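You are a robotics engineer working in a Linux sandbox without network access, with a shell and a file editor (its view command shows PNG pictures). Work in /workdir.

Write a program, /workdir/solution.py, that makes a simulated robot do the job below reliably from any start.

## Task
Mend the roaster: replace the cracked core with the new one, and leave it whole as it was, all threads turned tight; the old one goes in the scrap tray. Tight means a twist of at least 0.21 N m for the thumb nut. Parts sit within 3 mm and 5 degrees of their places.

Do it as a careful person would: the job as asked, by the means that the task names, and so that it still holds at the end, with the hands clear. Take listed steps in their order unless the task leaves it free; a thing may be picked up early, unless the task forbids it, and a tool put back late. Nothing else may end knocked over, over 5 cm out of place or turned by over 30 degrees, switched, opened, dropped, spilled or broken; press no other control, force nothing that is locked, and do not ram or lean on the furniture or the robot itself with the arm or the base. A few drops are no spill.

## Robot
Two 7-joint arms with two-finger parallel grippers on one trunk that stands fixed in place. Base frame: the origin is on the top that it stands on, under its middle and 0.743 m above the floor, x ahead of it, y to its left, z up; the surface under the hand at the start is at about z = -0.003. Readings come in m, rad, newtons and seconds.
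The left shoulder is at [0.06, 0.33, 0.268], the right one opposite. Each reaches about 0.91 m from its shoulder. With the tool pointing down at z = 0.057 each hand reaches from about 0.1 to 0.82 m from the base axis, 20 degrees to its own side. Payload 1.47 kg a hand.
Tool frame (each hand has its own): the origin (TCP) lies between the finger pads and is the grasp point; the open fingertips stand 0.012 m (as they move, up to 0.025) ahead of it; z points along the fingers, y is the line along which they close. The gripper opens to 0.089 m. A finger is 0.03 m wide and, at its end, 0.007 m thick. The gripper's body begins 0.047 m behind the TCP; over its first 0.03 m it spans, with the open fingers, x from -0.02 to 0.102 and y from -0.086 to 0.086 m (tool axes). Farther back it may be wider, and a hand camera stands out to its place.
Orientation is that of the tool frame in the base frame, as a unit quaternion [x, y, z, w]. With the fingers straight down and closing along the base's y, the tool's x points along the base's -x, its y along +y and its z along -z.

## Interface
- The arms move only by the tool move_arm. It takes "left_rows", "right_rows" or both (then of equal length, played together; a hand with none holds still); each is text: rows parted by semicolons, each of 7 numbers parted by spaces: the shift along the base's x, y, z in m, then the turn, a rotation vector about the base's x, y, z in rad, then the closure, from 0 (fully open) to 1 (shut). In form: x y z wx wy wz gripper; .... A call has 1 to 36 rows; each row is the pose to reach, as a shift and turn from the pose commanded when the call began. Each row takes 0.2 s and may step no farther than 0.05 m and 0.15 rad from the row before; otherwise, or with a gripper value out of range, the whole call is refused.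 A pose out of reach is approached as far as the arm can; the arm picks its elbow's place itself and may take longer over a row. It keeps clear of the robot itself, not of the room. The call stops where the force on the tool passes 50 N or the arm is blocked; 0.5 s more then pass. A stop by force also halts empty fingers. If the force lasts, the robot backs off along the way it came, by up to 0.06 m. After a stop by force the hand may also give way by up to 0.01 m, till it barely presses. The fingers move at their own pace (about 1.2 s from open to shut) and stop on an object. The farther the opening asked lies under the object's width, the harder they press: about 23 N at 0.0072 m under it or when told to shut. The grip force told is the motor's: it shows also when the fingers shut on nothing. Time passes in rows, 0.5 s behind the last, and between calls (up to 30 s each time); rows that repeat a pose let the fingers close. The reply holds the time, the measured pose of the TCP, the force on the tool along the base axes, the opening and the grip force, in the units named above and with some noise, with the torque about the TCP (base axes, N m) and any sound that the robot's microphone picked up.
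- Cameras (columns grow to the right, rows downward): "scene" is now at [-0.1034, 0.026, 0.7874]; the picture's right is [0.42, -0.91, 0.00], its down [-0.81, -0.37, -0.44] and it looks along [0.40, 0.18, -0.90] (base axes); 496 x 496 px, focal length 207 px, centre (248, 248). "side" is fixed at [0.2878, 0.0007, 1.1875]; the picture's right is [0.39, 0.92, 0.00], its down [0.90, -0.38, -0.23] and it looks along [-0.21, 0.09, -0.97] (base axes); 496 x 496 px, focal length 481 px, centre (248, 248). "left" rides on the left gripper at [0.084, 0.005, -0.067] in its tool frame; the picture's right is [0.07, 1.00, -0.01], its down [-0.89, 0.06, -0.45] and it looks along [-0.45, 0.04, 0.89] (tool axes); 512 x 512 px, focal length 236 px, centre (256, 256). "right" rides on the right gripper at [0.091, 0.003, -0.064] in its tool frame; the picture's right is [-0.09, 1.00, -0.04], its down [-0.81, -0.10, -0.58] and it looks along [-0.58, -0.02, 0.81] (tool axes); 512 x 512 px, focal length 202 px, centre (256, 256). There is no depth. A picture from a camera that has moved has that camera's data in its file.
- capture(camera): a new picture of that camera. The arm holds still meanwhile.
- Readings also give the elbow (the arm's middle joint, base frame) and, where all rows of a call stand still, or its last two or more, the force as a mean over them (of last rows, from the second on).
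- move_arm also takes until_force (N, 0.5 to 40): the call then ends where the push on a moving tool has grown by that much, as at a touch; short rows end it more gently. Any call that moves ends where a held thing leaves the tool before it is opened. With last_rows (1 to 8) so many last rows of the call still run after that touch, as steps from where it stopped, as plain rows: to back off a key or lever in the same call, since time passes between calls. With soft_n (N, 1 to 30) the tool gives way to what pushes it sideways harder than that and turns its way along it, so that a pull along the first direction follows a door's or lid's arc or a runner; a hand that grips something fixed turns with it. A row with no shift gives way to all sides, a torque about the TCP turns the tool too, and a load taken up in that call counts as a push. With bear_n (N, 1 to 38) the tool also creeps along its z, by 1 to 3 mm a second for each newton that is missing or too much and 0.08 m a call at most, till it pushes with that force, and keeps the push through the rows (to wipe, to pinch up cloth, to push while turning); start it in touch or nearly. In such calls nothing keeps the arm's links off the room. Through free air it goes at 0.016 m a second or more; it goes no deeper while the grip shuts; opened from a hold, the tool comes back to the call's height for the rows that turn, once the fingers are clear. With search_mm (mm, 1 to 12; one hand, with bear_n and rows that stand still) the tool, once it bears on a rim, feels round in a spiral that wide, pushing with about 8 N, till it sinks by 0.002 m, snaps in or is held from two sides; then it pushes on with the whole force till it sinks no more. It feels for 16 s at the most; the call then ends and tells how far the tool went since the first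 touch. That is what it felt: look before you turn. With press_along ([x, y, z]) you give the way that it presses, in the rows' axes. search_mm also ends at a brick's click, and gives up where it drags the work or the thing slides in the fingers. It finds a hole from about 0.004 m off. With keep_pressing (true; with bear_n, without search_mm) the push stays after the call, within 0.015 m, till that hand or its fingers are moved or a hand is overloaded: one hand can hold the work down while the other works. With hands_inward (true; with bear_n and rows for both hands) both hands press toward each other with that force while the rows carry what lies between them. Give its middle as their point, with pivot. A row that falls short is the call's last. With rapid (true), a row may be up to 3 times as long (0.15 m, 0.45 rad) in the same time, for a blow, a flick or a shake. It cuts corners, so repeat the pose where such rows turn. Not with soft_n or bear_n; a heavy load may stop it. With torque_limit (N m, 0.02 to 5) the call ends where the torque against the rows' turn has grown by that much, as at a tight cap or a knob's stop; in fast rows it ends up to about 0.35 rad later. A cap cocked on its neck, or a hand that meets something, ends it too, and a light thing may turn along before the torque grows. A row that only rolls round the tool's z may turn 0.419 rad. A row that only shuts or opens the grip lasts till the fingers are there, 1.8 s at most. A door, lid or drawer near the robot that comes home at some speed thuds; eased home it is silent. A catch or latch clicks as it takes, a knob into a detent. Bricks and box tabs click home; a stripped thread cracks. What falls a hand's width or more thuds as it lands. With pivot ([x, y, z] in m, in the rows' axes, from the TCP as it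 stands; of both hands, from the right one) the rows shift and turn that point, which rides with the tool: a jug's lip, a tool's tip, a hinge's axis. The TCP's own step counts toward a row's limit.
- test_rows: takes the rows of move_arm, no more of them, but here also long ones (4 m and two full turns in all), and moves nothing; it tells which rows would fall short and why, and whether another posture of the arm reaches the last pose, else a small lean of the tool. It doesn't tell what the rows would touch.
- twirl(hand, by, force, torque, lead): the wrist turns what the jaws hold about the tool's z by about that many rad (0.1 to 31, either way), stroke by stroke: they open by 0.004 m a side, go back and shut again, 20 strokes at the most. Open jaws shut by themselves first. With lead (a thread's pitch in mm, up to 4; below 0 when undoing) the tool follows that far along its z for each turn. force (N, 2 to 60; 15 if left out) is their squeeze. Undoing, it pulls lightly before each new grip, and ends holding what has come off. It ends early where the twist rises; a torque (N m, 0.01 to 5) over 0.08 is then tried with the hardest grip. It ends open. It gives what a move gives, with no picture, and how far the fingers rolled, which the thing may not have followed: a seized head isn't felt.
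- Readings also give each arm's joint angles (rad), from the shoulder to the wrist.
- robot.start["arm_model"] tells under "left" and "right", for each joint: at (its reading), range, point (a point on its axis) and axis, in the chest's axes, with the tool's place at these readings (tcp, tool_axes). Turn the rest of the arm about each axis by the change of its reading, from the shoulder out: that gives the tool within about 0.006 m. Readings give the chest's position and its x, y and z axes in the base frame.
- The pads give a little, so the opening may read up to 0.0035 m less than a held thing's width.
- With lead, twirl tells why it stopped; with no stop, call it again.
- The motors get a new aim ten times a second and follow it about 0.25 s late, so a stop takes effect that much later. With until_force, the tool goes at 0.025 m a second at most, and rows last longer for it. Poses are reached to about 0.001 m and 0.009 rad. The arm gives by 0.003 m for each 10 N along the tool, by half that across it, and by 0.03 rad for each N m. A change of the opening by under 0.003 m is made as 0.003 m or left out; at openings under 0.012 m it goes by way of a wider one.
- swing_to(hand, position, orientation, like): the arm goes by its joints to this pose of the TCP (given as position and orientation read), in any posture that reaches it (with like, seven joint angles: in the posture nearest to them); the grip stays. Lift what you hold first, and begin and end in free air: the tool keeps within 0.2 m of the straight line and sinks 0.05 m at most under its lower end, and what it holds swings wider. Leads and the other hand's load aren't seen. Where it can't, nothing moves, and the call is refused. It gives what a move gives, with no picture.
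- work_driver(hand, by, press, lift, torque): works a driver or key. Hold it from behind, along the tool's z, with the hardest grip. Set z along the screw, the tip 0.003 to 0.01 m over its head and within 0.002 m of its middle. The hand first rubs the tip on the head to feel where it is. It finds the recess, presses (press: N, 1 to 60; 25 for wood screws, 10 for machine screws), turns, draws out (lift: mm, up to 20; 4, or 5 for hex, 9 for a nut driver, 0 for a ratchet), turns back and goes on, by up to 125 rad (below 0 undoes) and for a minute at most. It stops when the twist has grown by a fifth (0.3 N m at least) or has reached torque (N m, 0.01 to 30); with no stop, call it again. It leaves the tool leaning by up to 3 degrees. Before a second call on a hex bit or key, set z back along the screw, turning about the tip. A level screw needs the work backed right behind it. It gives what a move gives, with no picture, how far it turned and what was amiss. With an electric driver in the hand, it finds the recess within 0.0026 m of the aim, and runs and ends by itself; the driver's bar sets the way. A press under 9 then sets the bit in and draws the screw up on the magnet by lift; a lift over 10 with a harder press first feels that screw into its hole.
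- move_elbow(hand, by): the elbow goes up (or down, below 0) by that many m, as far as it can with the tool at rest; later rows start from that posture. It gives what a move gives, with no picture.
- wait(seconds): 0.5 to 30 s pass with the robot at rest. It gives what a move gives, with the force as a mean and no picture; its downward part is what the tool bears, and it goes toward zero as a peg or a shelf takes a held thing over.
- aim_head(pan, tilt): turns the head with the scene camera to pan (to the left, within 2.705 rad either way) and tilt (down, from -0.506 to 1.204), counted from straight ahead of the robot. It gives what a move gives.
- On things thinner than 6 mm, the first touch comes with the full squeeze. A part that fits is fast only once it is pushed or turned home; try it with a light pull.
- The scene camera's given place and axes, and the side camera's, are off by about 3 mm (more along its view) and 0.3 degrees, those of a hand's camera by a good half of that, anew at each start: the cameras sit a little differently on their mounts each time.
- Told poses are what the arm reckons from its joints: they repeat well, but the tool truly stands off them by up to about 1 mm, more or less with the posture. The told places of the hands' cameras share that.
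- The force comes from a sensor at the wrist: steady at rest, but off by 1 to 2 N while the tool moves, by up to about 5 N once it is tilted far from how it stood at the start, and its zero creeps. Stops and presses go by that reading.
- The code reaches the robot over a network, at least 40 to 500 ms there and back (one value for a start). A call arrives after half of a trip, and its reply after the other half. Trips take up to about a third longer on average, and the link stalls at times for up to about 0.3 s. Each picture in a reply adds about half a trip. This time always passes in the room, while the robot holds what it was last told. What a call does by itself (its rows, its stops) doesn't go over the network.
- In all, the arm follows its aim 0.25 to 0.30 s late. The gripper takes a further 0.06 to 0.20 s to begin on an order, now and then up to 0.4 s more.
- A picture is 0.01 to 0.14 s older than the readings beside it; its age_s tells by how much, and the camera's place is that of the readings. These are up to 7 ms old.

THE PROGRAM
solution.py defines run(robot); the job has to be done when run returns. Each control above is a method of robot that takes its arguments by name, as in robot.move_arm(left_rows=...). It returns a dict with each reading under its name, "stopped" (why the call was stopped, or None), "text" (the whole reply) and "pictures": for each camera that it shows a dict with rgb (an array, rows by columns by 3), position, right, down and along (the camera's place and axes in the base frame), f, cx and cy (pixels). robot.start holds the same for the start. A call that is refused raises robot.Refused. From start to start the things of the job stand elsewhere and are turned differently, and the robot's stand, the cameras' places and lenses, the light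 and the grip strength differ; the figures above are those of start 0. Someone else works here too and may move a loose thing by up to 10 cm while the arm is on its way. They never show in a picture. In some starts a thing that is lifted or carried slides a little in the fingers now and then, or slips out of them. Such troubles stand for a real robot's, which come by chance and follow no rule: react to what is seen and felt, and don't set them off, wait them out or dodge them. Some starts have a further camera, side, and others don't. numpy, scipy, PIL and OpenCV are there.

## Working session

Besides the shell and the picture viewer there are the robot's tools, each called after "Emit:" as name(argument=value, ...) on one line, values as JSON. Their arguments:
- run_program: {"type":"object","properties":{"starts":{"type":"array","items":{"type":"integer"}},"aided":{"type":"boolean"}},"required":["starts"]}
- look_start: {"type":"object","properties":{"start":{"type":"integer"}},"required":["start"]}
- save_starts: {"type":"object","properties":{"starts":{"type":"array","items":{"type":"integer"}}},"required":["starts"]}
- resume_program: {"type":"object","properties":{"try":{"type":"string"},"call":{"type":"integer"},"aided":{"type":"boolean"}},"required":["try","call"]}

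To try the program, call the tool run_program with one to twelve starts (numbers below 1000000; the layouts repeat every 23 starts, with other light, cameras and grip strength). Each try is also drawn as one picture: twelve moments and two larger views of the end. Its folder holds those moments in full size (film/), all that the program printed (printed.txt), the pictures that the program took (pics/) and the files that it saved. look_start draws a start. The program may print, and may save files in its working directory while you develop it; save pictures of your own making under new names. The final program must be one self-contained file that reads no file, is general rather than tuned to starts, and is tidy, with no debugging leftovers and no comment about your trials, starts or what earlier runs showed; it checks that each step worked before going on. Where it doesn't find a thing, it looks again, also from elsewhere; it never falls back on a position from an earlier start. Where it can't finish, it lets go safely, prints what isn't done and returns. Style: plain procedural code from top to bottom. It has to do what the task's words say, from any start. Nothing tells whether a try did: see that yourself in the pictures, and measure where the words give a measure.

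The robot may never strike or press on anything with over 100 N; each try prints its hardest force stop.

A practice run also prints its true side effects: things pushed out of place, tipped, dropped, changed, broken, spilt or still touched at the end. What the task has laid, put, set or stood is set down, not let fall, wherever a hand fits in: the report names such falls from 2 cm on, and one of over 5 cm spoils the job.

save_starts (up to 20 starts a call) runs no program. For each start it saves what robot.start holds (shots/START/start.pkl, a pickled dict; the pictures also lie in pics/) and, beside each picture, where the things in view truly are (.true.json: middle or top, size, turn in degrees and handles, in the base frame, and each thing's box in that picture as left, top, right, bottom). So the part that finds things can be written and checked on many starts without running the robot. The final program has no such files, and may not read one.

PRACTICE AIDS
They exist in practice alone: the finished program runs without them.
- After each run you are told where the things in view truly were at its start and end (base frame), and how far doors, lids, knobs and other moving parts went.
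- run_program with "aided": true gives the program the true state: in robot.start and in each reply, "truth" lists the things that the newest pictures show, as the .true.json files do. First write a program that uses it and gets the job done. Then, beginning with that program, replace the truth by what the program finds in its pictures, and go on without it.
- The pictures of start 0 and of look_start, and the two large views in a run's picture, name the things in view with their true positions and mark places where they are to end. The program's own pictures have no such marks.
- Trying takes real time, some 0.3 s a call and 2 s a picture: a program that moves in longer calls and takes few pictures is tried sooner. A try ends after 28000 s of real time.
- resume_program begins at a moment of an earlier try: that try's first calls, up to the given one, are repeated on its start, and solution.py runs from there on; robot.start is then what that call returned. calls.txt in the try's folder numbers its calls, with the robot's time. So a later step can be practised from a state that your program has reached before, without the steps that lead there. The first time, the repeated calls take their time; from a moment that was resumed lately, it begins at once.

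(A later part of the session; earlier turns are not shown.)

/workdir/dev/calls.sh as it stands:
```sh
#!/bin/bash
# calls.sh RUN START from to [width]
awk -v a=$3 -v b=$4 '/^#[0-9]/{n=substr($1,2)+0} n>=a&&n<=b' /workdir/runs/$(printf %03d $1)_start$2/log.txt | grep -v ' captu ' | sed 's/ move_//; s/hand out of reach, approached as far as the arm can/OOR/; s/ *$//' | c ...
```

```bash
cd /workdir && dev/calls.sh 66 157 168 260 135 | head -110
```

```text
#169 301.6 wait r [-0.0951,-0.2054,0.4982] y-2.78 F[0.2,0.2,-0.4] Mz0.01 g0.0444/0 secon=0.5
== STEP 3 yoke aside after call 169 t 301.6 scale 0.9659 table -0.0067
  plan left None room 0.025
#170 304.7 swing l [0.1941,-0.1801,0.2695] y-0.79 F[-0.7,-0.1,0.] Mz-0.01 g0.0141/0 q[1.02,0.18,0.32,1.71,-0.06,1.26,0.57] dq0.07
#171 306.7 l [0.1942,-0.18,0.2696] y-0.79 F[-0.7,-0.,0.1] Mz0.0 g0.0889/0
#173 308.6 l [0.2651,-0.1092,0.2707] y-0.79 F[-1.3,-0.1,0.] Mz0.0 g0.0889/0
   find yoke True [0.3037,-0.1687,-0.0066] err[113.7,-47.7,-154.6] tilt 0/0.0
   fit yoke loose 0.83 d[-0.,0.,0.1] err[113.7,-47.7,-154.5] tilt 0/0.0
  plan right None room 0.000
#175 312.7 swing l cpu2.5 [0.2649,-0.109,0.3106] y-0.79 F[-0.6,0.2,-0.3] Mz-0.01 g0.0889/0 q[0.89,0.01,0.25,1.79,-0.,1.34,0.35] dq0.00
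#176 315.1 swing l [0.43,0.1328,0.4668] y-0.16 F[-0.6,-0.1,0.2] Mz0.0 g0.0889/0 q[0.75,-0.09,-0.24,1.45,-0.02,1.79,0.35] dq0.03
#177 317.3 swing r [0.2856,-0.1385,0.1639] y-3.14 F[0.,0.4,-0.4] Mz0.0 g0.0444/0 q[1.23,-0.61,-0.52,2.71,-0.34,1.,-2.16] dq0.01
#178 318.5 swing r [0.2854,-0.1387,0.1242] y-3.14 F[-0.3,0.,-0.4] Mz0.01 g0.0444/0 q[1.23,-0.52,-0.56,2.78,-0.36,0.84,-2.17] dq0.02
#179 320.3 r [0.2854,-0.1388,0.1242] y-3.14 F[-0.1,0.,-0.3] Mz0.01 g0.0889/0
#181 322.1 r [0.285,-0.199,0.1236] y-3.14 F[0.5,0.3,-0.2] Mz0.01 g0.0889/0
   find yoke True [0.3032,-0.1697,-0.0073] err[113.2,-48.7,-155.3] tilt 0/0.0
   fit yoke loose 0.76 d[0.3,-0.1,-0.5] err[113.6,-48.8,-155.8] tilt 0/0.0
   fallen yoke None  err[112.3,-49.,-153.9] tilt 0/2.3
#183 334.1 l cpu8.6 [0.4312,0.1337,0.4666] y-0.16 F[-0.5,-0.3,0.1] Mz0.0 g0.0/23
  plan left None room 0.015
#184 337.4 swing r [0.2637,-0.565,0.3891] y2.29 F[0.3,-0.2,-0.2] Mz0.01 g0.0889/0 q[0.75,-1.11,-0.72,1.99,-0.71,2.02,-2.27] dq0.02
#185 340.4 swing l [0.3115,-0.1804,0.2832] y-1.96 F[-0.6,0.,0.1] Mz-0.04 g0.0/23 q[1.13,0.55,0.11,1.11,-0.26,1.71,-0.73] dq0.04
#186 342.1 swing l [0.3115,-0.1807,0.0933] y-1.96 F[-0.9,-0.4,0.2] Mz-0.04 g0.0/23 q[1.13,0.65,0.09,1.51,-0.28,1.22,-0.63] dq0.03
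   fit yoke loose 0.77 d[1.6,0.7,-0.2] err[113.9,-48.4,-154.1] tilt 0/0.0
#188 344.3 l [0.3121,-0.1803,0.0928] y-1.96 F[-0.8,-0.1,0.1] Mz-0.04 g0.0/23
#189 347.9 l [0.3115,-0.1802,0.0373] y-1.96 F[-0.6,-0.1,0.2] Mz-0.03 g0.0/23 until=3.0
#190 351.0 l [0.3116,-0.1802,0.0219] y-1.96 F[-0.5,0.1,0.2] Mz-0.03 g0.0/22 until=3.0
#191 356.8 l [0.3119,-0.2798,0.0219] y-1.96 F[-0.6,0.2,0.2] Mz-0.03 g0.0/23 until=6.0
   shift [0.,-100.,0.]
#192 358.4 l [0.3113,-0.2804,0.0915] y-1.96 F[-1.,0.1,-0.6] Mz-0.05 g0.0/23
== LOST yoke [0.304,-0.269,-0.006] [([0.19, -0.121, 0.153], 0)]
Setback: no hand can get at the yoke.
#193 359.8 l [0.3117,-0.2803,0.0929] y-1.96 F[-0.7,-0.1,-0.] Mz-0.04 g0.0141/0
  plan right None room 0.025
#194 361.4 swing l [0.2806,-0.2226,0.3095] y-1.96 F[-0.6,0.1,-0.1] Mz-0.03 g0.0141/0 q[1.23,0.79,0.11,0.65,-0.26,1.93,-0.71] dq0.05
#195 363.0 swing l [0.4996,-0.0984,0.3836] y-1.52 F[-0.7,0.3,0.4] Mz0.0 g0.0141/0 q[0.73,0.86,0.23,0.3,-0.2,1.99,-0.71] dq0.27
#196 364.4 swing l [0.4994,-0.0986,0.3823] y-1.52 F[-0.6,0.,-0.2] Mz0.0 g0.0141/0 q[0.73,0.86,0.23,0.3,-0.2,1.99,-0.71] dq0.27
#197 365.7 swing l [0.4994,-0.0986,0.3824] y-1.52 F[-0.6,0.3,0.2] Mz0.0 g0.0141/0 q[0.73,0.86,0.23,0.3,-0.2,1.99,-0.71] dq0.27
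#198 367.0 swing l [0.4994,-0.0986,0.3824] y-1.52 F[-0.8,0.1,0.3] Mz0.0 g0.0141/0 q[0.73,0.86,0.23,0.3,-0.2,1.99,-0.71] dq0.27
#199 368.3 swing l [0.4994,-0.0986,0.3824] y-1.52 F[-0.8,-0.1,0.] Mz0.0 g0.0141/0 q[0.73,0.86,0.23,0.3,-0.2,1.99,-0.71] dq0.27
#200 370.1 swing r [0.2608,-0.2188,0.2698] y-3.14 F[0.3,-0.2,-1.1] Mz0.01 g0.0889/0 q[0.85,-0.93,-0.24,2.62,-0.19,1.45,-2.41] dq0.01
#202 372.1 r [0.2604,-0.3198,0.2694] y-3.14 F[0.,-0.1,-0.6] Mz0.01 g0.0889/0
   find yoke True [0.31,-0.2608,-0.0066] err[120.,-139.8,-154.6] tilt 0/0.0
   fit yoke loose 0.73 d[-0.,0.,0.] err[120.,-139.7,-154.6] tilt 0/0.0
   fallen yoke None  err[119.4,-139.9,-153.5] tilt 0/3.9
  plan left None room 0.025
#204 378.0 swing r cpu3.9 [0.2389,-0.5434,0.3723] y2.61 F[0.5,-0.3,-0.5] Mz0.0 g0.0889/0 q[0.59,-1.14,-0.66,2.13,-0.64,1.97,-2.62] dq0.
#205 379.1 swing l [0.4865,-0.0859,0.4065] y-1.50 F[-0.6,0.3,-0.2] Mz-0.01 g0.0141/0 q[0.73,0.81,0.23,0.31,-0.19,2.04,-0.69] dq0.02
#206 381.8 swing l [0.2905,-0.2307,0.3342] y3.14 F[-0.9,0.1,-0.2] Mz0.0 g0.0141/0 q[1.7,0.67,-0.95,1.02,0.53,1.67,-2.22] dq0.09
#207 383.5 swing l [0.2899,-0.2314,0.0747] y-3.14 F[-1.6,0.3,-0.1] Mz0.0 g0.0141/0 q[1.82,0.83,-0.85,1.58,0.69,1.05,-2.36] dq0.08
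#208 385.6 l [0.2914,-0.2312,0.0748] y-3.14 F[-0.8,0.2,-0.] Mz0.0 g0.0889/0
#210 387.4 l [0.2909,-0.291,0.0749] y-3.14 F[-0.6,0.5,0.2] Mz-0.01 g0.0889/0
   find yoke True [0.3129,-0.261,-0.0068] err[122.9,-140.,-154.8] tilt 0/0.0
   fit yoke loose 0.84 d[0.,0.,-0.] err[122.9,-140.,-154.8] tilt 0/0.0
#212 403.1 l cpu13.2 [0.2909,-0.2907,0.0748] y-3.14 F[-0.7,0.3,0.1] Mz0.0 g0.0/20
  plan left None room 0.025
#213 404.6 swing l [0.3027,-0.2555,0.0898] y2.75 F[-0.6,0.2,0.1] Mz0.0 g0.0/21 q[1.67,0.83,-0.69,1.43,0.56,1.09,-2.67] dq0.05
   fit yoke loose 0.87 d[0.3,-0.2,0.2] err[123.2,-140.2,-154.6] tilt 0/0.0
#215 406.2 l [0.3028,-0.2558,0.0899] y2.75 F[-0.7,-0.1,0.1] Mz-0.01 g0.0/20
#216 409.8 l [0.3033,-0.2561,0.0349] y2.75 F[-0.8,0.2,0.1] Mz0.0 g0.0/21 until=3.0
#217 412.6 l [0.303,-0.2558,0.02] y2.75 F[-0.7,0.3,0.] Mz0.01 g0.0/21 until=3.0
#218 418.4 l [0.2639,-0.3485,0.0207] y2.75 F[-0.9,1.4,3.5] Mz0.0 g0.0/21 until=6.0
   shift [-38.3,-92.4,0.]
#219 420.0 l [0.2646,-0.3483,0.0894] y2.75 F[-0.5,0.6,-0.3] Mz0.0 g0.0/21
== LOST yoke [0.275,-0.354,-0.007] [([0.19, -0.121, 0.153], 0)]
Setback: no hand can get at the yoke.
#220 421.5 l [0.2646,-0.3484,0.0897] y2.75 F[-0.7,0.3,0.] Mz0.0 g0.0141/0
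  plan right None room 0.025
#221 423.1 swing l [0.2639,-0.3477,0.1694] y2.75 F[-1.1,0.5,-0.2] Mz0.01 g0.0141/0 q[1.39,1.17,-0.52,0.43,0.47,1.59,-2.35] dq0.04
#222 424.8 swing l [0.4546,-0.0552,0.4492] y-3.00 F[-0.6,0.7,-0.7] Mz0.01 g0.0141/0 q[1.14,0.56,-0.8,0.73,0.43,1.97,-2.4] dq0.10
#223 426.5 swing r [0.3365,-0.3272,0.27] y2.75 F[0.1,0.,-0.1] Mz0.02 g0.0889/0 q[0.82,-0.88,-0.58,2.5,-0.44,1.45,-2.27] dq0.01
#225 428.4 r [0.2975,-0.4203,0.2691] y2.75 F[0.1,0.2,-0.2] Mz0.02 g0.0889/0
   find yoke True [0.2694,-0.3304,-0.0064] err[79.4,-209.4,-154.4] tilt 0/0.0
   fit yoke loose 0.87 d[-0.,-0.,0.2] err[79.3,-209.4,-154.1] tilt 0/0.0
  plan left None room 0.025
#227 432.6 swing r cpu2.4 [0.3418,-0.5718,0.3011] y2.50 F[0.1,0.4,-0.1] Mz0.02 g0.0889/0 q[0.81,-1.,-0.97,2.12,-0.77,1.7,-2.48] dq0.03
#228 437.7 swing l [0.2337,-0.3394,0.1974] y0.00 F[-0.8,0.3,-0.2] Mz0.0 g0.0141/0 q[1.33,0.93,-0.04,0.75,0.03,1.46,1.31] dq0.02
#229 438.9 swing l [0.239,-0.3605,0.0743] y-0.00 F[-0.9,0.4,-0.1] Mz-0.01 g0.0141/0 q[1.33,1.13,-0.03,0.73,0.03,1.28,1.31] dq0.01
#230 441.2 l [0.2389,-0.3605,0.0739] y-0.00 F[-1.,0.3,0.1] Mz0.0 g0.0889/0
#232 442.9 l [0.2391,-0.2995,0.0743] y0.00 F[-1.,0.,-0.1] Mz0.0 g0.0889/0
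   find yoke True [0.2704,-0.331,-0.007] err[80.4,-210.,-155.] tilt 0/0.0
   fit yoke loose 0.84 d[-0.,-0.,-0.] err[80.4,-210.,-155.] tilt 0/0.0
#234 446.7 l [0.2388,-0.2998,0.0739] y-0.00 F[-1.1,0.,0.1] Mz0.0 g0.044/0
  plan left loose room 0.025 lean 0.00 stroke 0.0 [0.27,-0.331,-0.007]
#235 449.0 swing l [0.2593,-0.2734,0.1094] y-1.39 F[-0.8,0.6,0.] Mz0.0 g0.044/0 q[0.7,0.85,0.81,1.4,-0.63,1.16,0.2] dq0.00
   fit yoke loose 0.93 d[0.2,0.6,0.2] err[80.6,-209.4,-154.8] tilt 0/0.0
#237 450.7 l [0.2605,-0.2727,0.0429] y-1.39 F[-0.8,0.1,0.4] Mz0.0 g0.044/0
   fit yoke loose 0.91 d[-0.,-0.2,0.] err[80.6,-209.6,-154.8] tilt 0/0.0
#239 452.2 l [0.2602,-0.2723,0.0429] y-1.39 F[-1.,0.3,0.1] Mz0.0 g0.044/0
#240 454.2 l [0.2597,-0.2729,0.0197] y-1.39 F[-0.7,0.3,0.3] Mz0.01 g0.044/0 until=3.0
#241 455.9 l [0.2598,-0.2726,0.0193] y-1.39 F[-1.,0.1,0.3] Mz-0.01 g0.0249/28
#242 457.1 l [0.2603,-0.2722,0.0259] y-1.39 F[-0.7,0.2,-0.4] Mz0.0 g0.0249/28 err[81.,-209.2,-148.2]t0/0.0 until=9.0
#243 458.9 l [0.2596,-0.272,0.1097] y-1.39 F[-0.4,0.1,-0.7] Mz-0.01 g0.0249/28 err[80.3,-209.,-64.4]t0/0.2
  plan left aside room 0.023 lean 0.00 stroke -0.0 [0.375,0.08,-0.007]
#244 460.8 swing l [0.2606,-0.2719,0.3] y-1.39 F[-0.7,0.3,-0.4] Mz0.01 g0.0249/27 q[0.84,0.75,0.82,0.94,-0.52,1.63,0.08] dq0.05 err[81.
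#245 463.4 swing l [0.3164,0.0804,0.3696] y0.00 F[-0.5,0.1,-0.6] Mz0.0 g0.0249/28 q[-0.09,-0.53,0.62,2.01,0.3,1.57,0.47] dq0.01 err[185
#246 465.4 swing l [0.3156,0.0803,0.1092] y-0.00 F[-0.8,0.,-0.5] Mz0.0 g0.0249/27 q[-0.12,-0.28,0.9,2.6,0.34,0.74,0.52] dq0.01 err[184.
   fit yoke left 0.85 d[0.6,0.1,0.] err[185.1,201.3,-65.1] tilt 0/0.2
#248 467.0 l [0.3159,0.0802,0.1095] y-0.00 F[-0.5,0.,-0.4] Mz0.01 g0.0249/28 err[185.5,201.2,-64.6]t0/0.1
#249 471.4 l [0.3155,0.0799,0.0243] y-0.00 F[-0.9,0.1,-0.5] Mz0.0 g0.0249/28 err[185.1,200.8,-149.8]t0/0.2 until=3.0
#250 473.4 l [0.3152,0.0807,0.0196] y0.00 F[-1.2,0.4,0.7] Mz0.0 g0.0249/28 err[184.8,201.7,-154.4]t0/0.1 until=3.0 TOUCH
#251 474.7 l [0.3154,0.0805,0.0196] y0.00 F[-1.,0.4,0.7] Mz0.03 g0.0249/28 err[185.,201.5,-154.4]t0/0.1 until=3.0 TOUCH
#252 476.2 l [0.3154,0.0805,0.0196] y0.00 F[-0.8,0.,0.3] Mz0.0 g0.0444/0
#253 477.9 l [0.315,0.0802,0.0847] y0.00 F[-0.6,-0.2,-0.1] Mz0.0 g0.0444/0
   fit yoke loose 0.91 d[-0.1,-0.1,0.1] err[184.9,201.4,-154.6] tilt 0/0.0
== STEP 4 jacket aside after call 254 t 477.9 scale 0.9659 table -0.0067
```

```bash
cd /workdir && cat src/*.py > solution.py && python3 dev/lint.py | head -20; wc solution.py; awk 'length>110' solution.py | head; diff <(cat /tmp/src_063/*.py) solution.py | head -150
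```

```text
unused top ['run']
no doc []
['back', 'bare', 'clutter', 'dice', 'last seen', 'mapped', 'plan', 'robot', 'scale', 'seen', 'table', 'threads', 'tight', 'top', 'tray', 'tray confirmed']
  2575  14582 119245 solution.py
1409c1409,1412
<     """The cells where a picture shows the blue of the scrap tray."""
---
>     """The cells where a picture shows the blue of the scrap tray.
> 
>     In a very warm light it looks grey, but still far bluer and darker than the table.
>     """
1411,1413c1414,1417
<     table = table_tone(floor)
<     blueness = np.minimum(*((flat - 0.35 * table) @ [0.0, -1.0, 1.0] for flat in (floor, rim)))
<     return (blueness > 0.24) & (floor[..., 0] > table[0] - 1.5) & STATE["top"]
---
>     table, bluer = table_tone(floor), [0.0, -1.0, 1.0]
>     blueness, shade = np.minimum(floor @ bluer, rim @ bluer), table[0] - floor[..., 0]
>     blue = (blueness > 0.35 * table @ bluer + 0.24) | (blueness > table @ bluer + 0.45) & (shade > 0.3)
>     return blue & (shade < 1.5) & STATE["top"]
1961a1966,2005
> def free_pulls(name, length):
>     """The level shifts that best bring a lying part away from other things without brushing them."""
>     pulls = length * np.array([heading(yaw) for yaw in YAWS])
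>     swept = on_part(name, hull_of(name)) + np.multiply.outer(np.linspace(0, 1, 6), pulls)[:, :, None]
>     room = block_distances(swept, obstacles(("table", name))).min(3)
>     room = np.minimum(room, clutter_distances(swept)).min(2)
>     from_edge = on_map(depth_in(inside(SHAPES["table"], -0.3)), middle_of(name) + pulls)
>     score = np.minimum(room[-1], from_edge - 0.1) + 4 * room.min(0)
>     return pulls[np.argsort(-score)[:2]]
> 
> 
> def hooking_plan(name, hand, pull):
>     """A plan that puts the shut fingers into a lying part's bore and draws it away."""
>     spots = on_part(name, ring(kind_of(name)["bore"] - 0.02, 0.002, count=6)[:, :3])
>     stages, ways, costs = (UP * 0.07, 0.0, pull, pull + UP * 0.07), [], []
>     for spot, yaw, lean in product(spots, YAWS, (0.0, 0.3, 0.6)):
>         tool = pointing_down(yaw, lean)
>         position = spot + UP * 0.012 * np.sin(lean) - tip_reach(0.0) * tool[:, 2]
>         ways.append([(position + stage, tool) for stage in stages])
>         costs.append(lean * (0.02 - 0.01 * np.cos(yaw - bearing(pull))))
>     return best_plan(hand, ways, hand_balls(hand, 0.0), ["table", name], costs, tries=900)
> 
> 
> def hook_out(name):
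>     """Pull a flat part out of a corner by its bore, where a hand has room for that."""
>     before = pose_of(name)[0]
>     for pull, hand in product([*free_pulls(name, 0.1), *free_pulls(name, 0.06)], ARMS):
>         if plan := hooking_plan(name, hand, pull):
>             move(hand, gap=0.0)
>         if plan and travel(plan):
>             if recheck_part(name, [look(hand)]):
>                 move(hand, ARMS[hand]["aim"] + at_height(pose_of(name)[0] - before, 0.0))
>                 if lower(hand, 0.055, 0.004) or lower(hand, 0.015):
>                     rise(hand, 0.001)
>                 move(hand, ARMS[hand]["aim"] + pull, step=0.004, until_force=6.0)
>                 shift_model([name], pull)
>                 rise(hand, 0.07)
>             return
> 
> 
2007a2052,2053
>         elif name in parts_that_are("loose") and "bore" in kind_of(name):
>             hook_out(name)
```

Emit:
run_program(starts=[158,159,160,161,162,163,164,165,166,167,168,169])

```text
start 158: the program ran to its end; ended at 1062 s after 744 calls; force stops 0; side effects: none; picture: runs/067_start158/film.png
truly, at the start (base frame, m): roaster base middle [0.18, 0.146, 0.085], turned -85.0 degrees; new core middle [0.137, 0.46, 0.058], turned -90.0 degrees; roaster jacket middle [0.185, 0.147, 0.104], turned -85.0 degrees; clamp yoke middle [0.185, 0.147, 0.156], turned -85.0 degrees; roaster lid middle [0.185, 0.147, 0.19], turned -85.0 degrees; thumb nut middle [0.179, 0.216, 0.168], turned -85.0 degrees; thumb nut middle [0.191, 0.078, 0.168], turned -85.0 degrees; scrap tray top [0.203, -0.19, 0.003], turned -101.0 degrees; leaflet middle [0.494, 0.109, 0.136], turned -105.0 degrees; wire basket middle [0.531, 0.622, 0.058], turned -94.0 degrees
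truly, at the end (base frame, m): roaster base middle [0.179, 0.146, 0.085], turned -85.0 degrees; new core middle [0.185, 0.147, 0.086], turned 163.0 degrees; roaster jacket middle [0.185, 0.146, 0.104], turned -110.0 degrees; clamp yoke middle [0.186, 0.147, 0.156], turned -85.0 degrees; roaster lid middle [0.185, 0.146, 0.19], turned -152.0 degrees; thumb nut middle [0.179, 0.216, 0.168], turned -98.0 degrees; thumb nut middle [0.191, 0.078, 0.168], turned -29.0 degrees; cracked core middle [0.204, -0.189, 0.062], turned 171.0 degrees; scrap tray top [0.203, -0.19, 0.003], turned -101.0 degrees; scrap tray middle [0.203, -0.19, 0.015], turned -101.0 degrees; leaflet middle [0.494, 0.109, 0.136], turned -105.0 degrees
Done: the roaster is mended.

start 159: the program ran to its end; ended at 2213 s after 1580 calls; force stops 0; side effects: none; picture: runs/067_start159/film.png
truly, at the start (base frame, m): roaster base middle [0.104, -0.157, 0.085], turned 84.0 degrees; new core middle [0.135, -0.451, 0.058], turned 118.0 degrees; roaster jacket middle [0.098, -0.156, 0.104], turned 84.0 degrees; clamp yoke middle [0.098, -0.156, 0.156], turned 84.0 degrees; roaster lid middle [0.098, -0.156, 0.191], turned 84.0 degrees; thumb nut middle [0.091, -0.226, 0.169], turned 84.0 degrees; thumb nut middle [0.105, -0.087, 0.169], turned 84.0 degrees; scrap tray top [0.058, 0.184, 0.003], turned 99.0 degrees
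truly, at the end (base frame, m): roaster base middle [0.096, -0.164, 0.085], turned 79.0 degrees; new core middle [0.09, -0.163, 0.086], turned -144.0 degrees; roaster jacket middle [0.091, -0.162, 0.104], turned 12.0 degrees; clamp yoke middle [0.091, -0.163, 0.156], turned 79.0 degrees; roaster lid middle [0.091, -0.162, 0.191], turned 41.0 degrees; thumb nut middle [0.077, -0.231, 0.169], turned 34.0 degrees; thumb nut middle [0.104, -0.094, 0.169], turned -130.0 degrees; cracked core middle [0.057, 0.185, 0.061], turned 14.0 degrees; scrap tray top [0.058, 0.184, 0.003], turned 99.0 degrees; scrap tray middle [0.058, 0.184, 0.013], turned 99.0 degrees; leaflet middle [-0.251, -0.187, 0.138], turned 79.0 degrees
Done: the roaster is mended.

start 160: the program ran to its end; ended at 1080 s after 760 calls; force stops 0; side effects: none; picture: runs/067_start160/film.png
truly, at the start (base frame, m): roaster base middle [0.219, -0.112, 0.087], turned -46.0 degrees; new core middle [0.146, 0.097, 0.059], turned -77.0 degrees; roaster jacket middle [0.223, -0.108, 0.106], turned -46.0 degrees; clamp yoke middle [0.223, -0.108, 0.159], turned -46.0 degrees; roaster lid middle [0.223, -0.108, 0.195], turned -46.0 degrees; thumb nut middle [0.174, -0.057, 0.172], turned -46.0 degrees; thumb nut middle [0.272, -0.159, 0.172], turned -46.0 degrees; scrap tray top [0.266, -0.541, 0.003], turned -74.0 degrees; leaflet middle [0.512, -0.207, 0.124], turned -91.0 degrees; scrap tray middle [0.266, -0.541, 0.015], turned -74.0 degrees
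truly, at the end (base frame, m): roaster base middle [0.218, -0.112, 0.087], turned -46.0 degrees; new core middle [0.222, -0.109, 0.087], turned -124.0 degrees; roaster jacket middle [0.222, -0.108, 0.106], turned 57.0 degrees; clamp yoke middle [0.222, -0.109, 0.159], turned -46.0 degrees; roaster lid middle [0.223, -0.108, 0.195], turned -23.0 degrees; thumb nut middle [0.172, -0.058, 0.172], turned -77.0 degrees; thumb nut middle [0.272, -0.159, 0.172], turned 130.0 degrees; cracked core middle [0.267, -0.539, 0.063], turned -136.0 degrees; scrap tray top [0.266, -0.541, 0.003], turned -74.0 degrees; scrap tray middle [0.266, -0.541, 0.015], turned -74.0 degrees
Setback: the second nut has left the left hand.
Setback: the right arm was stopped in row 5 (right hand): the held thing left the tool; the commanded pose is now the measured one.
Setback: the left arm was stopped in row 2 (left hand): the held thing left the tool; the commanded pose is now the measured one.
Done: the roaster is mended.

start 161: the program ran to its end; ended at 1384 s after 743 calls; force stops 0; side effects: none; picture: runs/067_start161/film.png
truly, at the start (base frame, m): roaster base middle [0.147, 0.15, 0.088], turned -96.0 degrees; new core middle [0.096, 0.563, 0.059], turned -75.0 degrees; roaster jacket middle [0.153, 0.15, 0.108], turned -96.0 degrees; clamp yoke middle [0.153, 0.15, 0.162], turned -96.0 degrees; roaster lid middle [0.153, 0.15, 0.199], turned -96.0 degrees; thumb nut middle [0.16, 0.222, 0.176], turned -96.0 degrees; thumb nut middle [0.145, 0.077, 0.176], turned -96.0 degrees; scrap tray top [0.058, -0.176, 0.001], turned -108.0 degrees
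truly, at the end (base frame, m): roaster base middle [0.146, 0.15, 0.088], turned -97.0 degrees; new core middle [0.153, 0.149, 0.088], turned -172.0 degrees; roaster jacket middle [0.153, 0.15, 0.108], turned -98.0 degrees; clamp yoke middle [0.152, 0.15, 0.162], turned -97.0 degrees; roaster lid middle [0.153, 0.149, 0.199], turned 128.0 degrees; thumb nut middle [0.161, 0.221, 0.176], turned -37.0 degrees; thumb nut middle [0.144, 0.076, 0.175], turned -32.0 degrees; cracked core middle [0.059, -0.18, 0.063], turned -15.0 degrees; scrap tray top [0.058, -0.176, 0.001], turned -108.0 degrees; scrap tray middle [0.058, -0.176, 0.012], turned -108.0 degrees; leaflet middle [0.433, 0.104, 0.131], turned -103.0 degrees
Done: the roaster is mended.

start 162: the program ran to its end; ended at 1799 s after 1420 calls; force stops 0; side effects: none; picture: runs/067_start162/film.png
truly, at the start (base frame, m): roaster base middle [0.039, 0.17, 0.079], turned 88.0 degrees; new core middle [0.091, -0.233, 0.051], turned 100.0 degrees; roaster jacket middle [0.034, 0.17, 0.097], turned 88.0 degrees; clamp yoke middle [0.034, 0.17, 0.149], turned 88.0 degrees; roaster lid middle [0.034, 0.17, 0.184], turned 88.0 degrees; thumb nut middle [0.032, 0.101, 0.162], turned 88.0 degrees; thumb nut middle [0.036, 0.239, 0.162], turned 88.0 degrees; scrap tray top [0.032, 0.492, -0.003], turned 96.0 degrees
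truly, at the end (base frame, m): roaster base middle [0.038, 0.175, 0.079], turned 90.0 degrees; new core middle [0.032, 0.174, 0.079], turned -42.0 degrees; roaster jacket middle [0.032, 0.174, 0.097], turned 68.0 degrees; clamp yoke middle [0.032, 0.174, 0.149], turned -90.0 degrees; roaster lid middle [0.032, 0.173, 0.184], turned 161.0 degrees; thumb nut middle [0.033, 0.105, 0.162], turned -90.0 degrees; thumb nut middle [0.032, 0.244, 0.162], turned 50.0 degrees; cracked core middle [0.032, 0.49, 0.055], turned -98.0 degrees; scrap tray top [0.032, 0.492, -0.003], turned 96.0 degrees; scrap tray middle [0.032, 0.492, 0.008], turned 96.0 degrees
Setback: the yoke does not sit right.
Done: the roaster is mended.

start 163: the program ran to its end; ended at 1066 s after 734 calls; force stops 0; side effects: none; picture: runs/067_start163/film.png
truly, at the start (base frame, m): roaster base middle [0.173, -0.145, 0.084], turned -78.0 degrees; new core middle [-0.012, 0.139, 0.056], turned -69.0 degrees; roaster jacket middle [0.179, -0.144, 0.103], turned -78.0 degrees; clamp yoke middle [0.179, -0.144, 0.155], turned -78.0 degrees; roaster lid middle [0.179, -0.144, 0.19], turned -78.0 degrees; thumb nut middle [0.164, -0.075, 0.168], turned -78.0 degrees; thumb nut middle [0.194, -0.212, 0.168], turned -78.0 degrees; scrap tray top [0.215, -0.467, 0.001], turned -89.0 degrees; leaflet middle [0.413, -0.057, 0.119], turned -71.0 degrees
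truly, at the end (base frame, m): roaster base middle [0.174, -0.146, 0.084], turned -78.0 degrees; new core middle [0.179, -0.144, 0.084], turned -120.0 degrees; roaster jacket middle [0.18, -0.145, 0.103], turned 170.0 degrees; clamp yoke middle [0.18, -0.145, 0.155], turned -78.0 degrees; roaster lid middle [0.179, -0.146, 0.19], turned -10.0 degrees; thumb nut middle [0.164, -0.076, 0.168], turned 146.0 degrees; thumb nut middle [0.194, -0.213, 0.168], turned 44.0 degrees; cracked core middle [0.218, -0.465, 0.06], turned 81.0 degrees; scrap tray top [0.215, -0.467, 0.001], turned -89.0 degrees; scrap tray middle [0.215, -0.467, 0.013], turned -89.0 degrees
Setback: the second nut has left the right hand.
Setback: the right arm was stopped in row 5 (right hand): the held thing left the tool; the commanded pose is now the measured one.
Setback: the left arm was stopped in row 5 (left hand): the held thing left the tool; the commanded pose is now the measured one.
Done: the roaster is mended.

start 164: the program ran to its end; ended at 879 s after 622 calls; force stops 0; side effects: none; picture: runs/067_start164/film.png
truly, at the start (base frame, m): roaster base middle [0.187, -0.129, 0.091], turned -65.0 degrees; new core middle [0.052, 0.123, 0.061], turned -75.0 degrees; roaster jacket middle [0.193, -0.127, 0.111], turned -65.0 degrees; clamp yoke middle [0.193, -0.127, 0.167], turned -65.0 degrees; roaster lid middle [0.193, -0.127, 0.205], turned -65.0 degrees; thumb nut middle [0.16, -0.059, 0.181], turned -65.0 degrees; thumb nut middle [0.225, -0.194, 0.181], turned -65.0 degrees; scrap tray top [0.157, -0.508, 0.001], turned -80.0 degrees; leaflet middle [0.451, -0.252, 0.122], turned -97.0 degrees
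truly, at the end (base frame, m): roaster base middle [0.188, -0.13, 0.091], turned -63.0 degrees; new core middle [0.193, -0.128, 0.091], turned -161.0 degrees; roaster jacket middle [0.194, -0.127, 0.111], turned -40.0 degrees; clamp yoke middle [0.194, -0.127, 0.167], turned -63.0 degrees; roaster lid middle [0.195, -0.127, 0.205], turned -64.0 degrees; thumb nut middle [0.159, -0.06, 0.181], turned -96.0 degrees; thumb nut middle [0.227, -0.194, 0.181], turned 79.0 degrees; cracked core middle [0.157, -0.504, 0.064], turned 30.0 degrees; scrap tray top [0.157, -0.508, 0.001], turned -80.0 degrees; wire basket middle [0.492, 0.238, 0.061], turned -105.0 degrees; scrap tray middle [0.157, -0.508, 0.011], turned -80.0 degrees; leaflet middle [0.451, -0.252, 0.122], turned -97.0 degrees
Done: the roaster is mended.

start 165: the program ran to its end; ended at 1102 s after 709 calls; force stops 0; side effects: none; picture: runs/067_start165/film.png
truly, at the start (base frame, m): roaster base middle [0.176, -0.102, 0.086], turned -81.0 degrees; new core middle [0.105, 0.211, 0.056], turned -91.0 degrees; roaster jacket middle [0.182, -0.101, 0.106], turned -81.0 degrees; clamp yoke middle [0.182, -0.101, 0.162], turned -81.0 degrees; roaster lid middle [0.182, -0.101, 0.199], turned -81.0 degrees; thumb nut middle [0.17, -0.027, 0.176], turned -81.0 degrees; thumb nut middle [0.193, -0.174, 0.176], turned -81.0 degrees; scrap tray top [0.153, -0.509, -0.002], turned -103.0 degrees; leaflet middle [0.463, -0.097, 0.129], turned -92.0 degrees; scrap tray middle [0.153, -0.509, 0.009], turned -103.0 degrees
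truly, at the end (base frame, m): roaster base middle [0.176, -0.102, 0.086], turned -81.0 degrees; new core middle [0.182, -0.101, 0.087], turned 46.0 degrees; roaster jacket middle [0.182, -0.1, 0.106], turned -79.0 degrees; clamp yoke middle [0.182, -0.101, 0.162], turned -81.0 degrees; roaster lid middle [0.182, -0.1, 0.199], turned -56.0 degrees; thumb nut middle [0.171, -0.027, 0.176], turned -90.0 degrees; thumb nut middle [0.193, -0.175, 0.176], turned -112.0 degrees; cracked core middle [0.154, -0.508, 0.061], turned 44.0 degrees; scrap tray top [0.153, -0.509, -0.002], turned -103.0 degrees; scrap tray middle [0.153, -0.509, 0.009], turned -103.0 degrees
Setback: the left arm was stopped in row 5 (left hand): the held thing left the tool; the commanded pose is now the measured one.
Setback: the left arm was stopped in row 5 (left hand): the held thing left the tool; the commanded pose is now the measured one.
Done: the roaster is mended.

start 166: the program ran to its end; ended at 1694 s after 943 calls; force stops 0; side effects: none; picture: runs/067_start166/film.png
truly, at the start (base frame, m): roaster base middle [0.113, -0.139, 0.081], turned -86.0 degrees; new core middle [0.167, 0.149, 0.054], turned -41.0 degrees; roaster jacket middle [0.118, -0.139, 0.1], turned -86.0 degrees; clamp yoke middle [0.118, -0.139, 0.153], turned -86.0 degrees; roaster lid middle [0.118, -0.139, 0.187], turned -86.0 degrees; thumb nut middle [0.113, -0.069, 0.165], turned -86.0 degrees; thumb nut middle [0.123, -0.208, 0.165], turned -86.0 degrees; scrap tray top [0.252, -0.493, -0.001], turned -80.0 degrees; scrap tray middle [0.252, -0.493, 0.01], turned -80.0 degrees; leaflet middle [0.515, -0.052, 0.129], turned -79.0 degrees
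truly, at the end (base frame, m): roaster base middle [0.113, -0.141, 0.081], turned -85.0 degrees; new core middle [0.119, -0.139, 0.082], turned 30.0 degrees; roaster jacket middle [0.119, -0.14, 0.1], turned -73.0 degrees; clamp yoke middle [0.118, -0.14, 0.152], turned -85.0 degrees; roaster lid middle [0.119, -0.139, 0.187], turned -172.0 degrees; thumb nut middle [0.113, -0.071, 0.165], turned -149.0 degrees; thumb nut middle [0.124, -0.21, 0.165], turned 119.0 degrees; cracked core middle [0.255, -0.493, 0.058], turned 135.0 degrees; scrap tray top [0.252, -0.493, -0.001], turned -80.0 degrees; scrap tray middle [0.252, -0.493, 0.01], turned -80.0 degrees; leaflet middle [0.537, -0.048, 0.129], turned -83.0 degrees
Setback: the right arm was stopped in row 7 (right hand): the held thing left the tool; the commanded pose is now the measured one.
Setback: the right arm was stopped in row 2 (right hand): the held thing left the tool; the commanded pose is now the measured one.
Setback: the left arm was stopped in row 8 (left hand): the held thing left the tool; the commanded pose is now the measured one.
Setback: the right arm was stopped (right hand): the held thing left the tool; the commanded pose is now the measured one.
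Setback: the left arm was stopped in row 3 (left hand): the held thing left the tool; the commanded pose is now the measured one.
Setback: the fingers met something above the jacket.
Setback: the fingers met something above the jacket.
Setback: the fingers met something above the jacket.
Setback: the fingers met something above the jacket.
Setback: the right arm was stopped (right hand): the held thing left the tool; the commanded pose is now the measured one.
Done: the roaster is mended.

start 167: the program ran to its end; ended at 944 s after 639 calls; force stops 0; side effects: none; picture: runs/067_start167/film.png
truly, at the start (base frame, m): roaster base middle [0.189, 0.13, 0.079], turned -83.0 degrees; new core middle [0.179, 0.522, 0.051], turned -91.0 degrees; roaster jacket middle [0.195, 0.131, 0.098], turned -83.0 degrees; clamp yoke middle [0.195, 0.131, 0.151], turned -83.0 degrees; roaster lid middle [0.195, 0.131, 0.186], turned -83.0 degrees; thumb nut middle [0.186, 0.201, 0.163], turned -83.0 degrees; thumb nut middle [0.204, 0.061, 0.163], turned -83.0 degrees; scrap tray top [0.178, -0.165, -0.005], turned -98.0 degrees; leaflet middle [0.51, 0.136, 0.125], turned -102.0 degrees
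truly, at the end (base frame, m): roaster base middle [0.188, 0.131, 0.079], turned -84.0 degrees; new core middle [0.195, 0.132, 0.079], turned -85.0 degrees; roaster jacket middle [0.195, 0.132, 0.098], turned -150.0 degrees; clamp yoke middle [0.193, 0.131, 0.151], turned -84.0 degrees; roaster lid middle [0.196, 0.131, 0.186], turned -60.0 degrees; thumb nut middle [0.186, 0.202, 0.163], turned -62.0 degrees; thumb nut middle [0.202, 0.062, 0.164], turned -43.0 degrees; cracked core middle [0.179, -0.164, 0.055], turned 120.0 degrees; scrap tray top [0.178, -0.165, -0.005], turned -98.0 degrees; scrap tray middle [0.178, -0.165, 0.006], turned -98.0 degrees; leaflet middle [0.51, 0.136, 0.125], turned -102.0 degrees
Done: the roaster is mended.

start 168: the program ran to its end; ended at 1110 s after 615 calls; force stops 0; side effects: none; picture: runs/067_start168/film.png
truly, at the start (base frame, m): roaster base middle [0.19, -0.113, 0.092], turned -72.0 degrees; new core middle [0.054, 0.166, 0.06], turned -109.0 degrees; roaster jacket middle [0.196, -0.111, 0.114], turned -72.0 degrees; clamp yoke middle [0.196, -0.111, 0.173], turned -72.0 degrees; roaster lid middle [0.196, -0.111, 0.213], turned -72.0 degrees; thumb nut middle [0.172, -0.035, 0.188], turned -72.0 degrees; thumb nut middle [0.22, -0.187, 0.188], turned -72.0 degrees; scrap tray top [0.184, -0.518, -0.003], turned -71.0 degrees; leaflet middle [0.482, -0.132, 0.125], turned -91.0 degrees; scrap tray middle [0.184, -0.518, 0.009], turned -71.0 degrees
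truly, at the end (base frame, m): roaster base middle [0.19, -0.114, 0.092], turned -72.0 degrees; new core middle [0.196, -0.111, 0.093], turned -180.0 degrees; roaster jacket middle [0.196, -0.111, 0.114], turned -77.0 degrees; clamp yoke middle [0.196, -0.112, 0.173], turned -72.0 degrees; roaster lid middle [0.197, -0.112, 0.213], turned 84.0 degrees; thumb nut middle [0.172, -0.036, 0.188], turned -114.0 degrees; thumb nut middle [0.22, -0.188, 0.188], turned -115.0 degrees; cracked core middle [0.185, -0.518, 0.065], turned -92.0 degrees; scrap tray top [0.184, -0.518, -0.003], turned -71.0 degrees; scrap tray middle [0.184, -0.518, 0.009], turned -71.0 degrees; leaflet middle [0.482, -0.132, 0.125], turned -91.0 degrees
Done: the roaster is mended.

start 169: the program ran to its end; ended at 483 s after 274 calls; force stops 0; side effects: spare lid on the floor; picture: runs/067_start169/film.png
truly, at the start (base frame, m): roaster base middle [0.173, 0.16, 0.082], turned -99.0 degrees; new core middle [0.273, 0.468, 0.054], turned -72.0 degrees; roaster jacket middle [0.179, 0.159, 0.101], turned -99.0 degrees; clamp yoke middle [0.179, 0.159, 0.155], turned -99.0 degrees; roaster lid middle [0.179, 0.159, 0.191], turned -99.0 degrees; thumb nut middle [0.19, 0.23, 0.168], turned -99.0 degrees; thumb nut middle [0.168, 0.089, 0.168], turned -99.0 degrees; scrap tray top [0.134, -0.18, -0.003], turned -117.0 degrees; leaflet middle [0.39, 0.016, 0.126], turned -100.0 degrees
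truly, at the end (base frame, m): roaster base middle [0.173, 0.16, 0.082], turned -99.0 degrees; new core middle [0.273, 0.468, 0.054], turned -72.0 degrees; roaster jacket middle [0.179, 0.159, 0.101], turned -99.0 degrees; clamp yoke middle [0.179, 0.159, 0.155], turned -99.0 degrees; roaster lid middle [0.249, -0.495, -0.729], turned 56.0 degrees; thumb nut middle [0.201, -0.025, 0.001], turned 179.0 degrees; thumb nut middle [0.025, 0.13, 0.001], turned 43.0 degrees; cracked core middle [0.179, 0.159, 0.083], turned -99.0 degrees; scrap tray top [0.134, -0.18, -0.003], turned -117.0 degrees; scrap tray middle [0.134, -0.18, 0.009], turned -117.0 degrees; leaflet middle [0.39, 0.016, 0.126], turned -100.0 degrees; wire basket middle [0.611, 0.508, 0.057], turned -86.0 degrees
Setback: the right arm was stopped (right hand): the held thing left the tool; the commanded pose is now the measured one.
Setback: no hand can get at the lid.
Setback: no hand can get at the lid.
Setback: no hand can get at the lid.
Setback: the lid is nowhere to be seen.
Not done: take the lid off; take the yoke off; take the jacket off; put the cracked core in the scrap tray; fit the new core; fit the jacket; fit the yoke; fit the first nut; fit the second nut; run the second nut home; tighten the first nut; tighten the second nut; tighten the first nut; fit the lid.
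```

View /workdir/runs/067_start169/film.png

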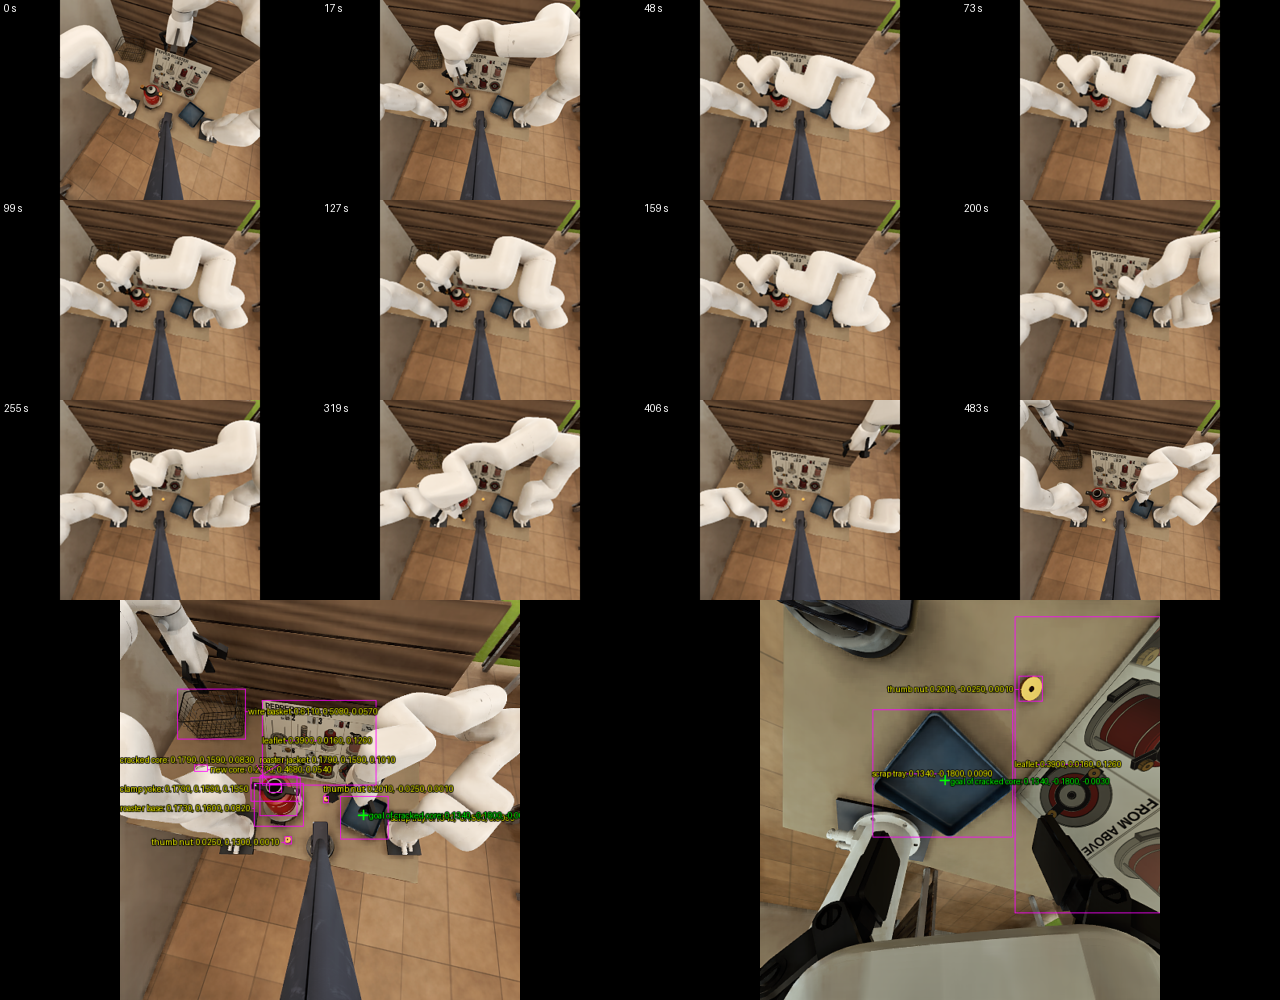

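```bash
cd /workdir && cp solution.py /tmp/clean_067.py && cp -r src /tmp/src_067 && cat dev/calls.sh && grep -n "left the tool" runs/067_start169/calls.txt | cut -c1-300 | head; wc -l src/*.py
```

```text
#!/bin/bash
# calls.sh RUN START from to [width]
awk -v a=$3 -v b=$4 '/^#[0-9]/{n=substr($1,2)+0} n>=a&&n<=b' /workdir/runs/$(printf %03d $1)_start$2/log.txt | grep -v ' captu ' | sed 's/ move_//; s/hand out of reach, approached as far as the arm can/OOR/; s/ *$//' | cut -c1-${5:-170}
   264 src/10_model.py
   389 src/20_motion.py
   117 src/30_pictures.py
   200 src/35_parts.py
   291 src/36_fitting.py
   177 src/40_room.py
   282 src/50_looking.py
   523 src/60_handling.py
   200 src/70_nuts.py
   132 src/80_job.py
  2575 total
```

```bash
cd /workdir && grep -n "" runs/067_start169/calls.txt | sed -n '195,245p' | cut -c1-230
```

```text
195:195 311.0 s move_arm
196:196 312.2 s move_arm
197:197 313.5 s move_arm
198:198 315.0 s move_arm
199:199 315.2 s capture
200:200 317.4 s move_arm
201:201 318.9 s swing_to
202:202 320.6 s swing_to
203:203 321.8 s swing_to
204:204 322.0 s capture
205:205 323.1 s move_arm
206:206 323.3 s capture
207:207 324.6 s move_arm
208:208 326.6 s move_arm
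209:209 328.3 s move_arm
210:210 329.8 s move_arm
211:211 331.0 s move_arm
212:212 332.8 s swing_to
213:213 335.7 s swing_to
214:214 337.0 s move_arm
215:215 339.8 s swing_to
216:216 341.6 s move_arm
217:217 341.8 s capture
218:218 343.3 s move_arm
219:219 343.4 s capture
220:220 351.2 s swing_to
221:221 351.4 s capture
222:222 352.9 s move_arm
223:223 353.0 s capture
224:224 361.2 s swing_to
225:225 361.4 s capture
226:226 362.9 s move_arm
227:227 363.1 s capture
228:228 371.0 s swing_to
229:229 371.2 s capture
230:230 372.6 s move_arm
231:231 372.8 s capture
232:232 381.7 s swing_to
233:233 386.0 s swing_to
234:234 386.2 s capture
235:235 387.8 s move_arm
236:236 388.0 s capture
237:237 394.4 s swing_to
238:238 394.6 s capture
239:239 396.2 s move_arm
240:240 396.4 s capture
241:241 406.1 s swing_to
242:242 408.0 s swing_to
243:243 408.2 s capture
244:244 409.6 s move_arm
245:245 409.9 s capture
```

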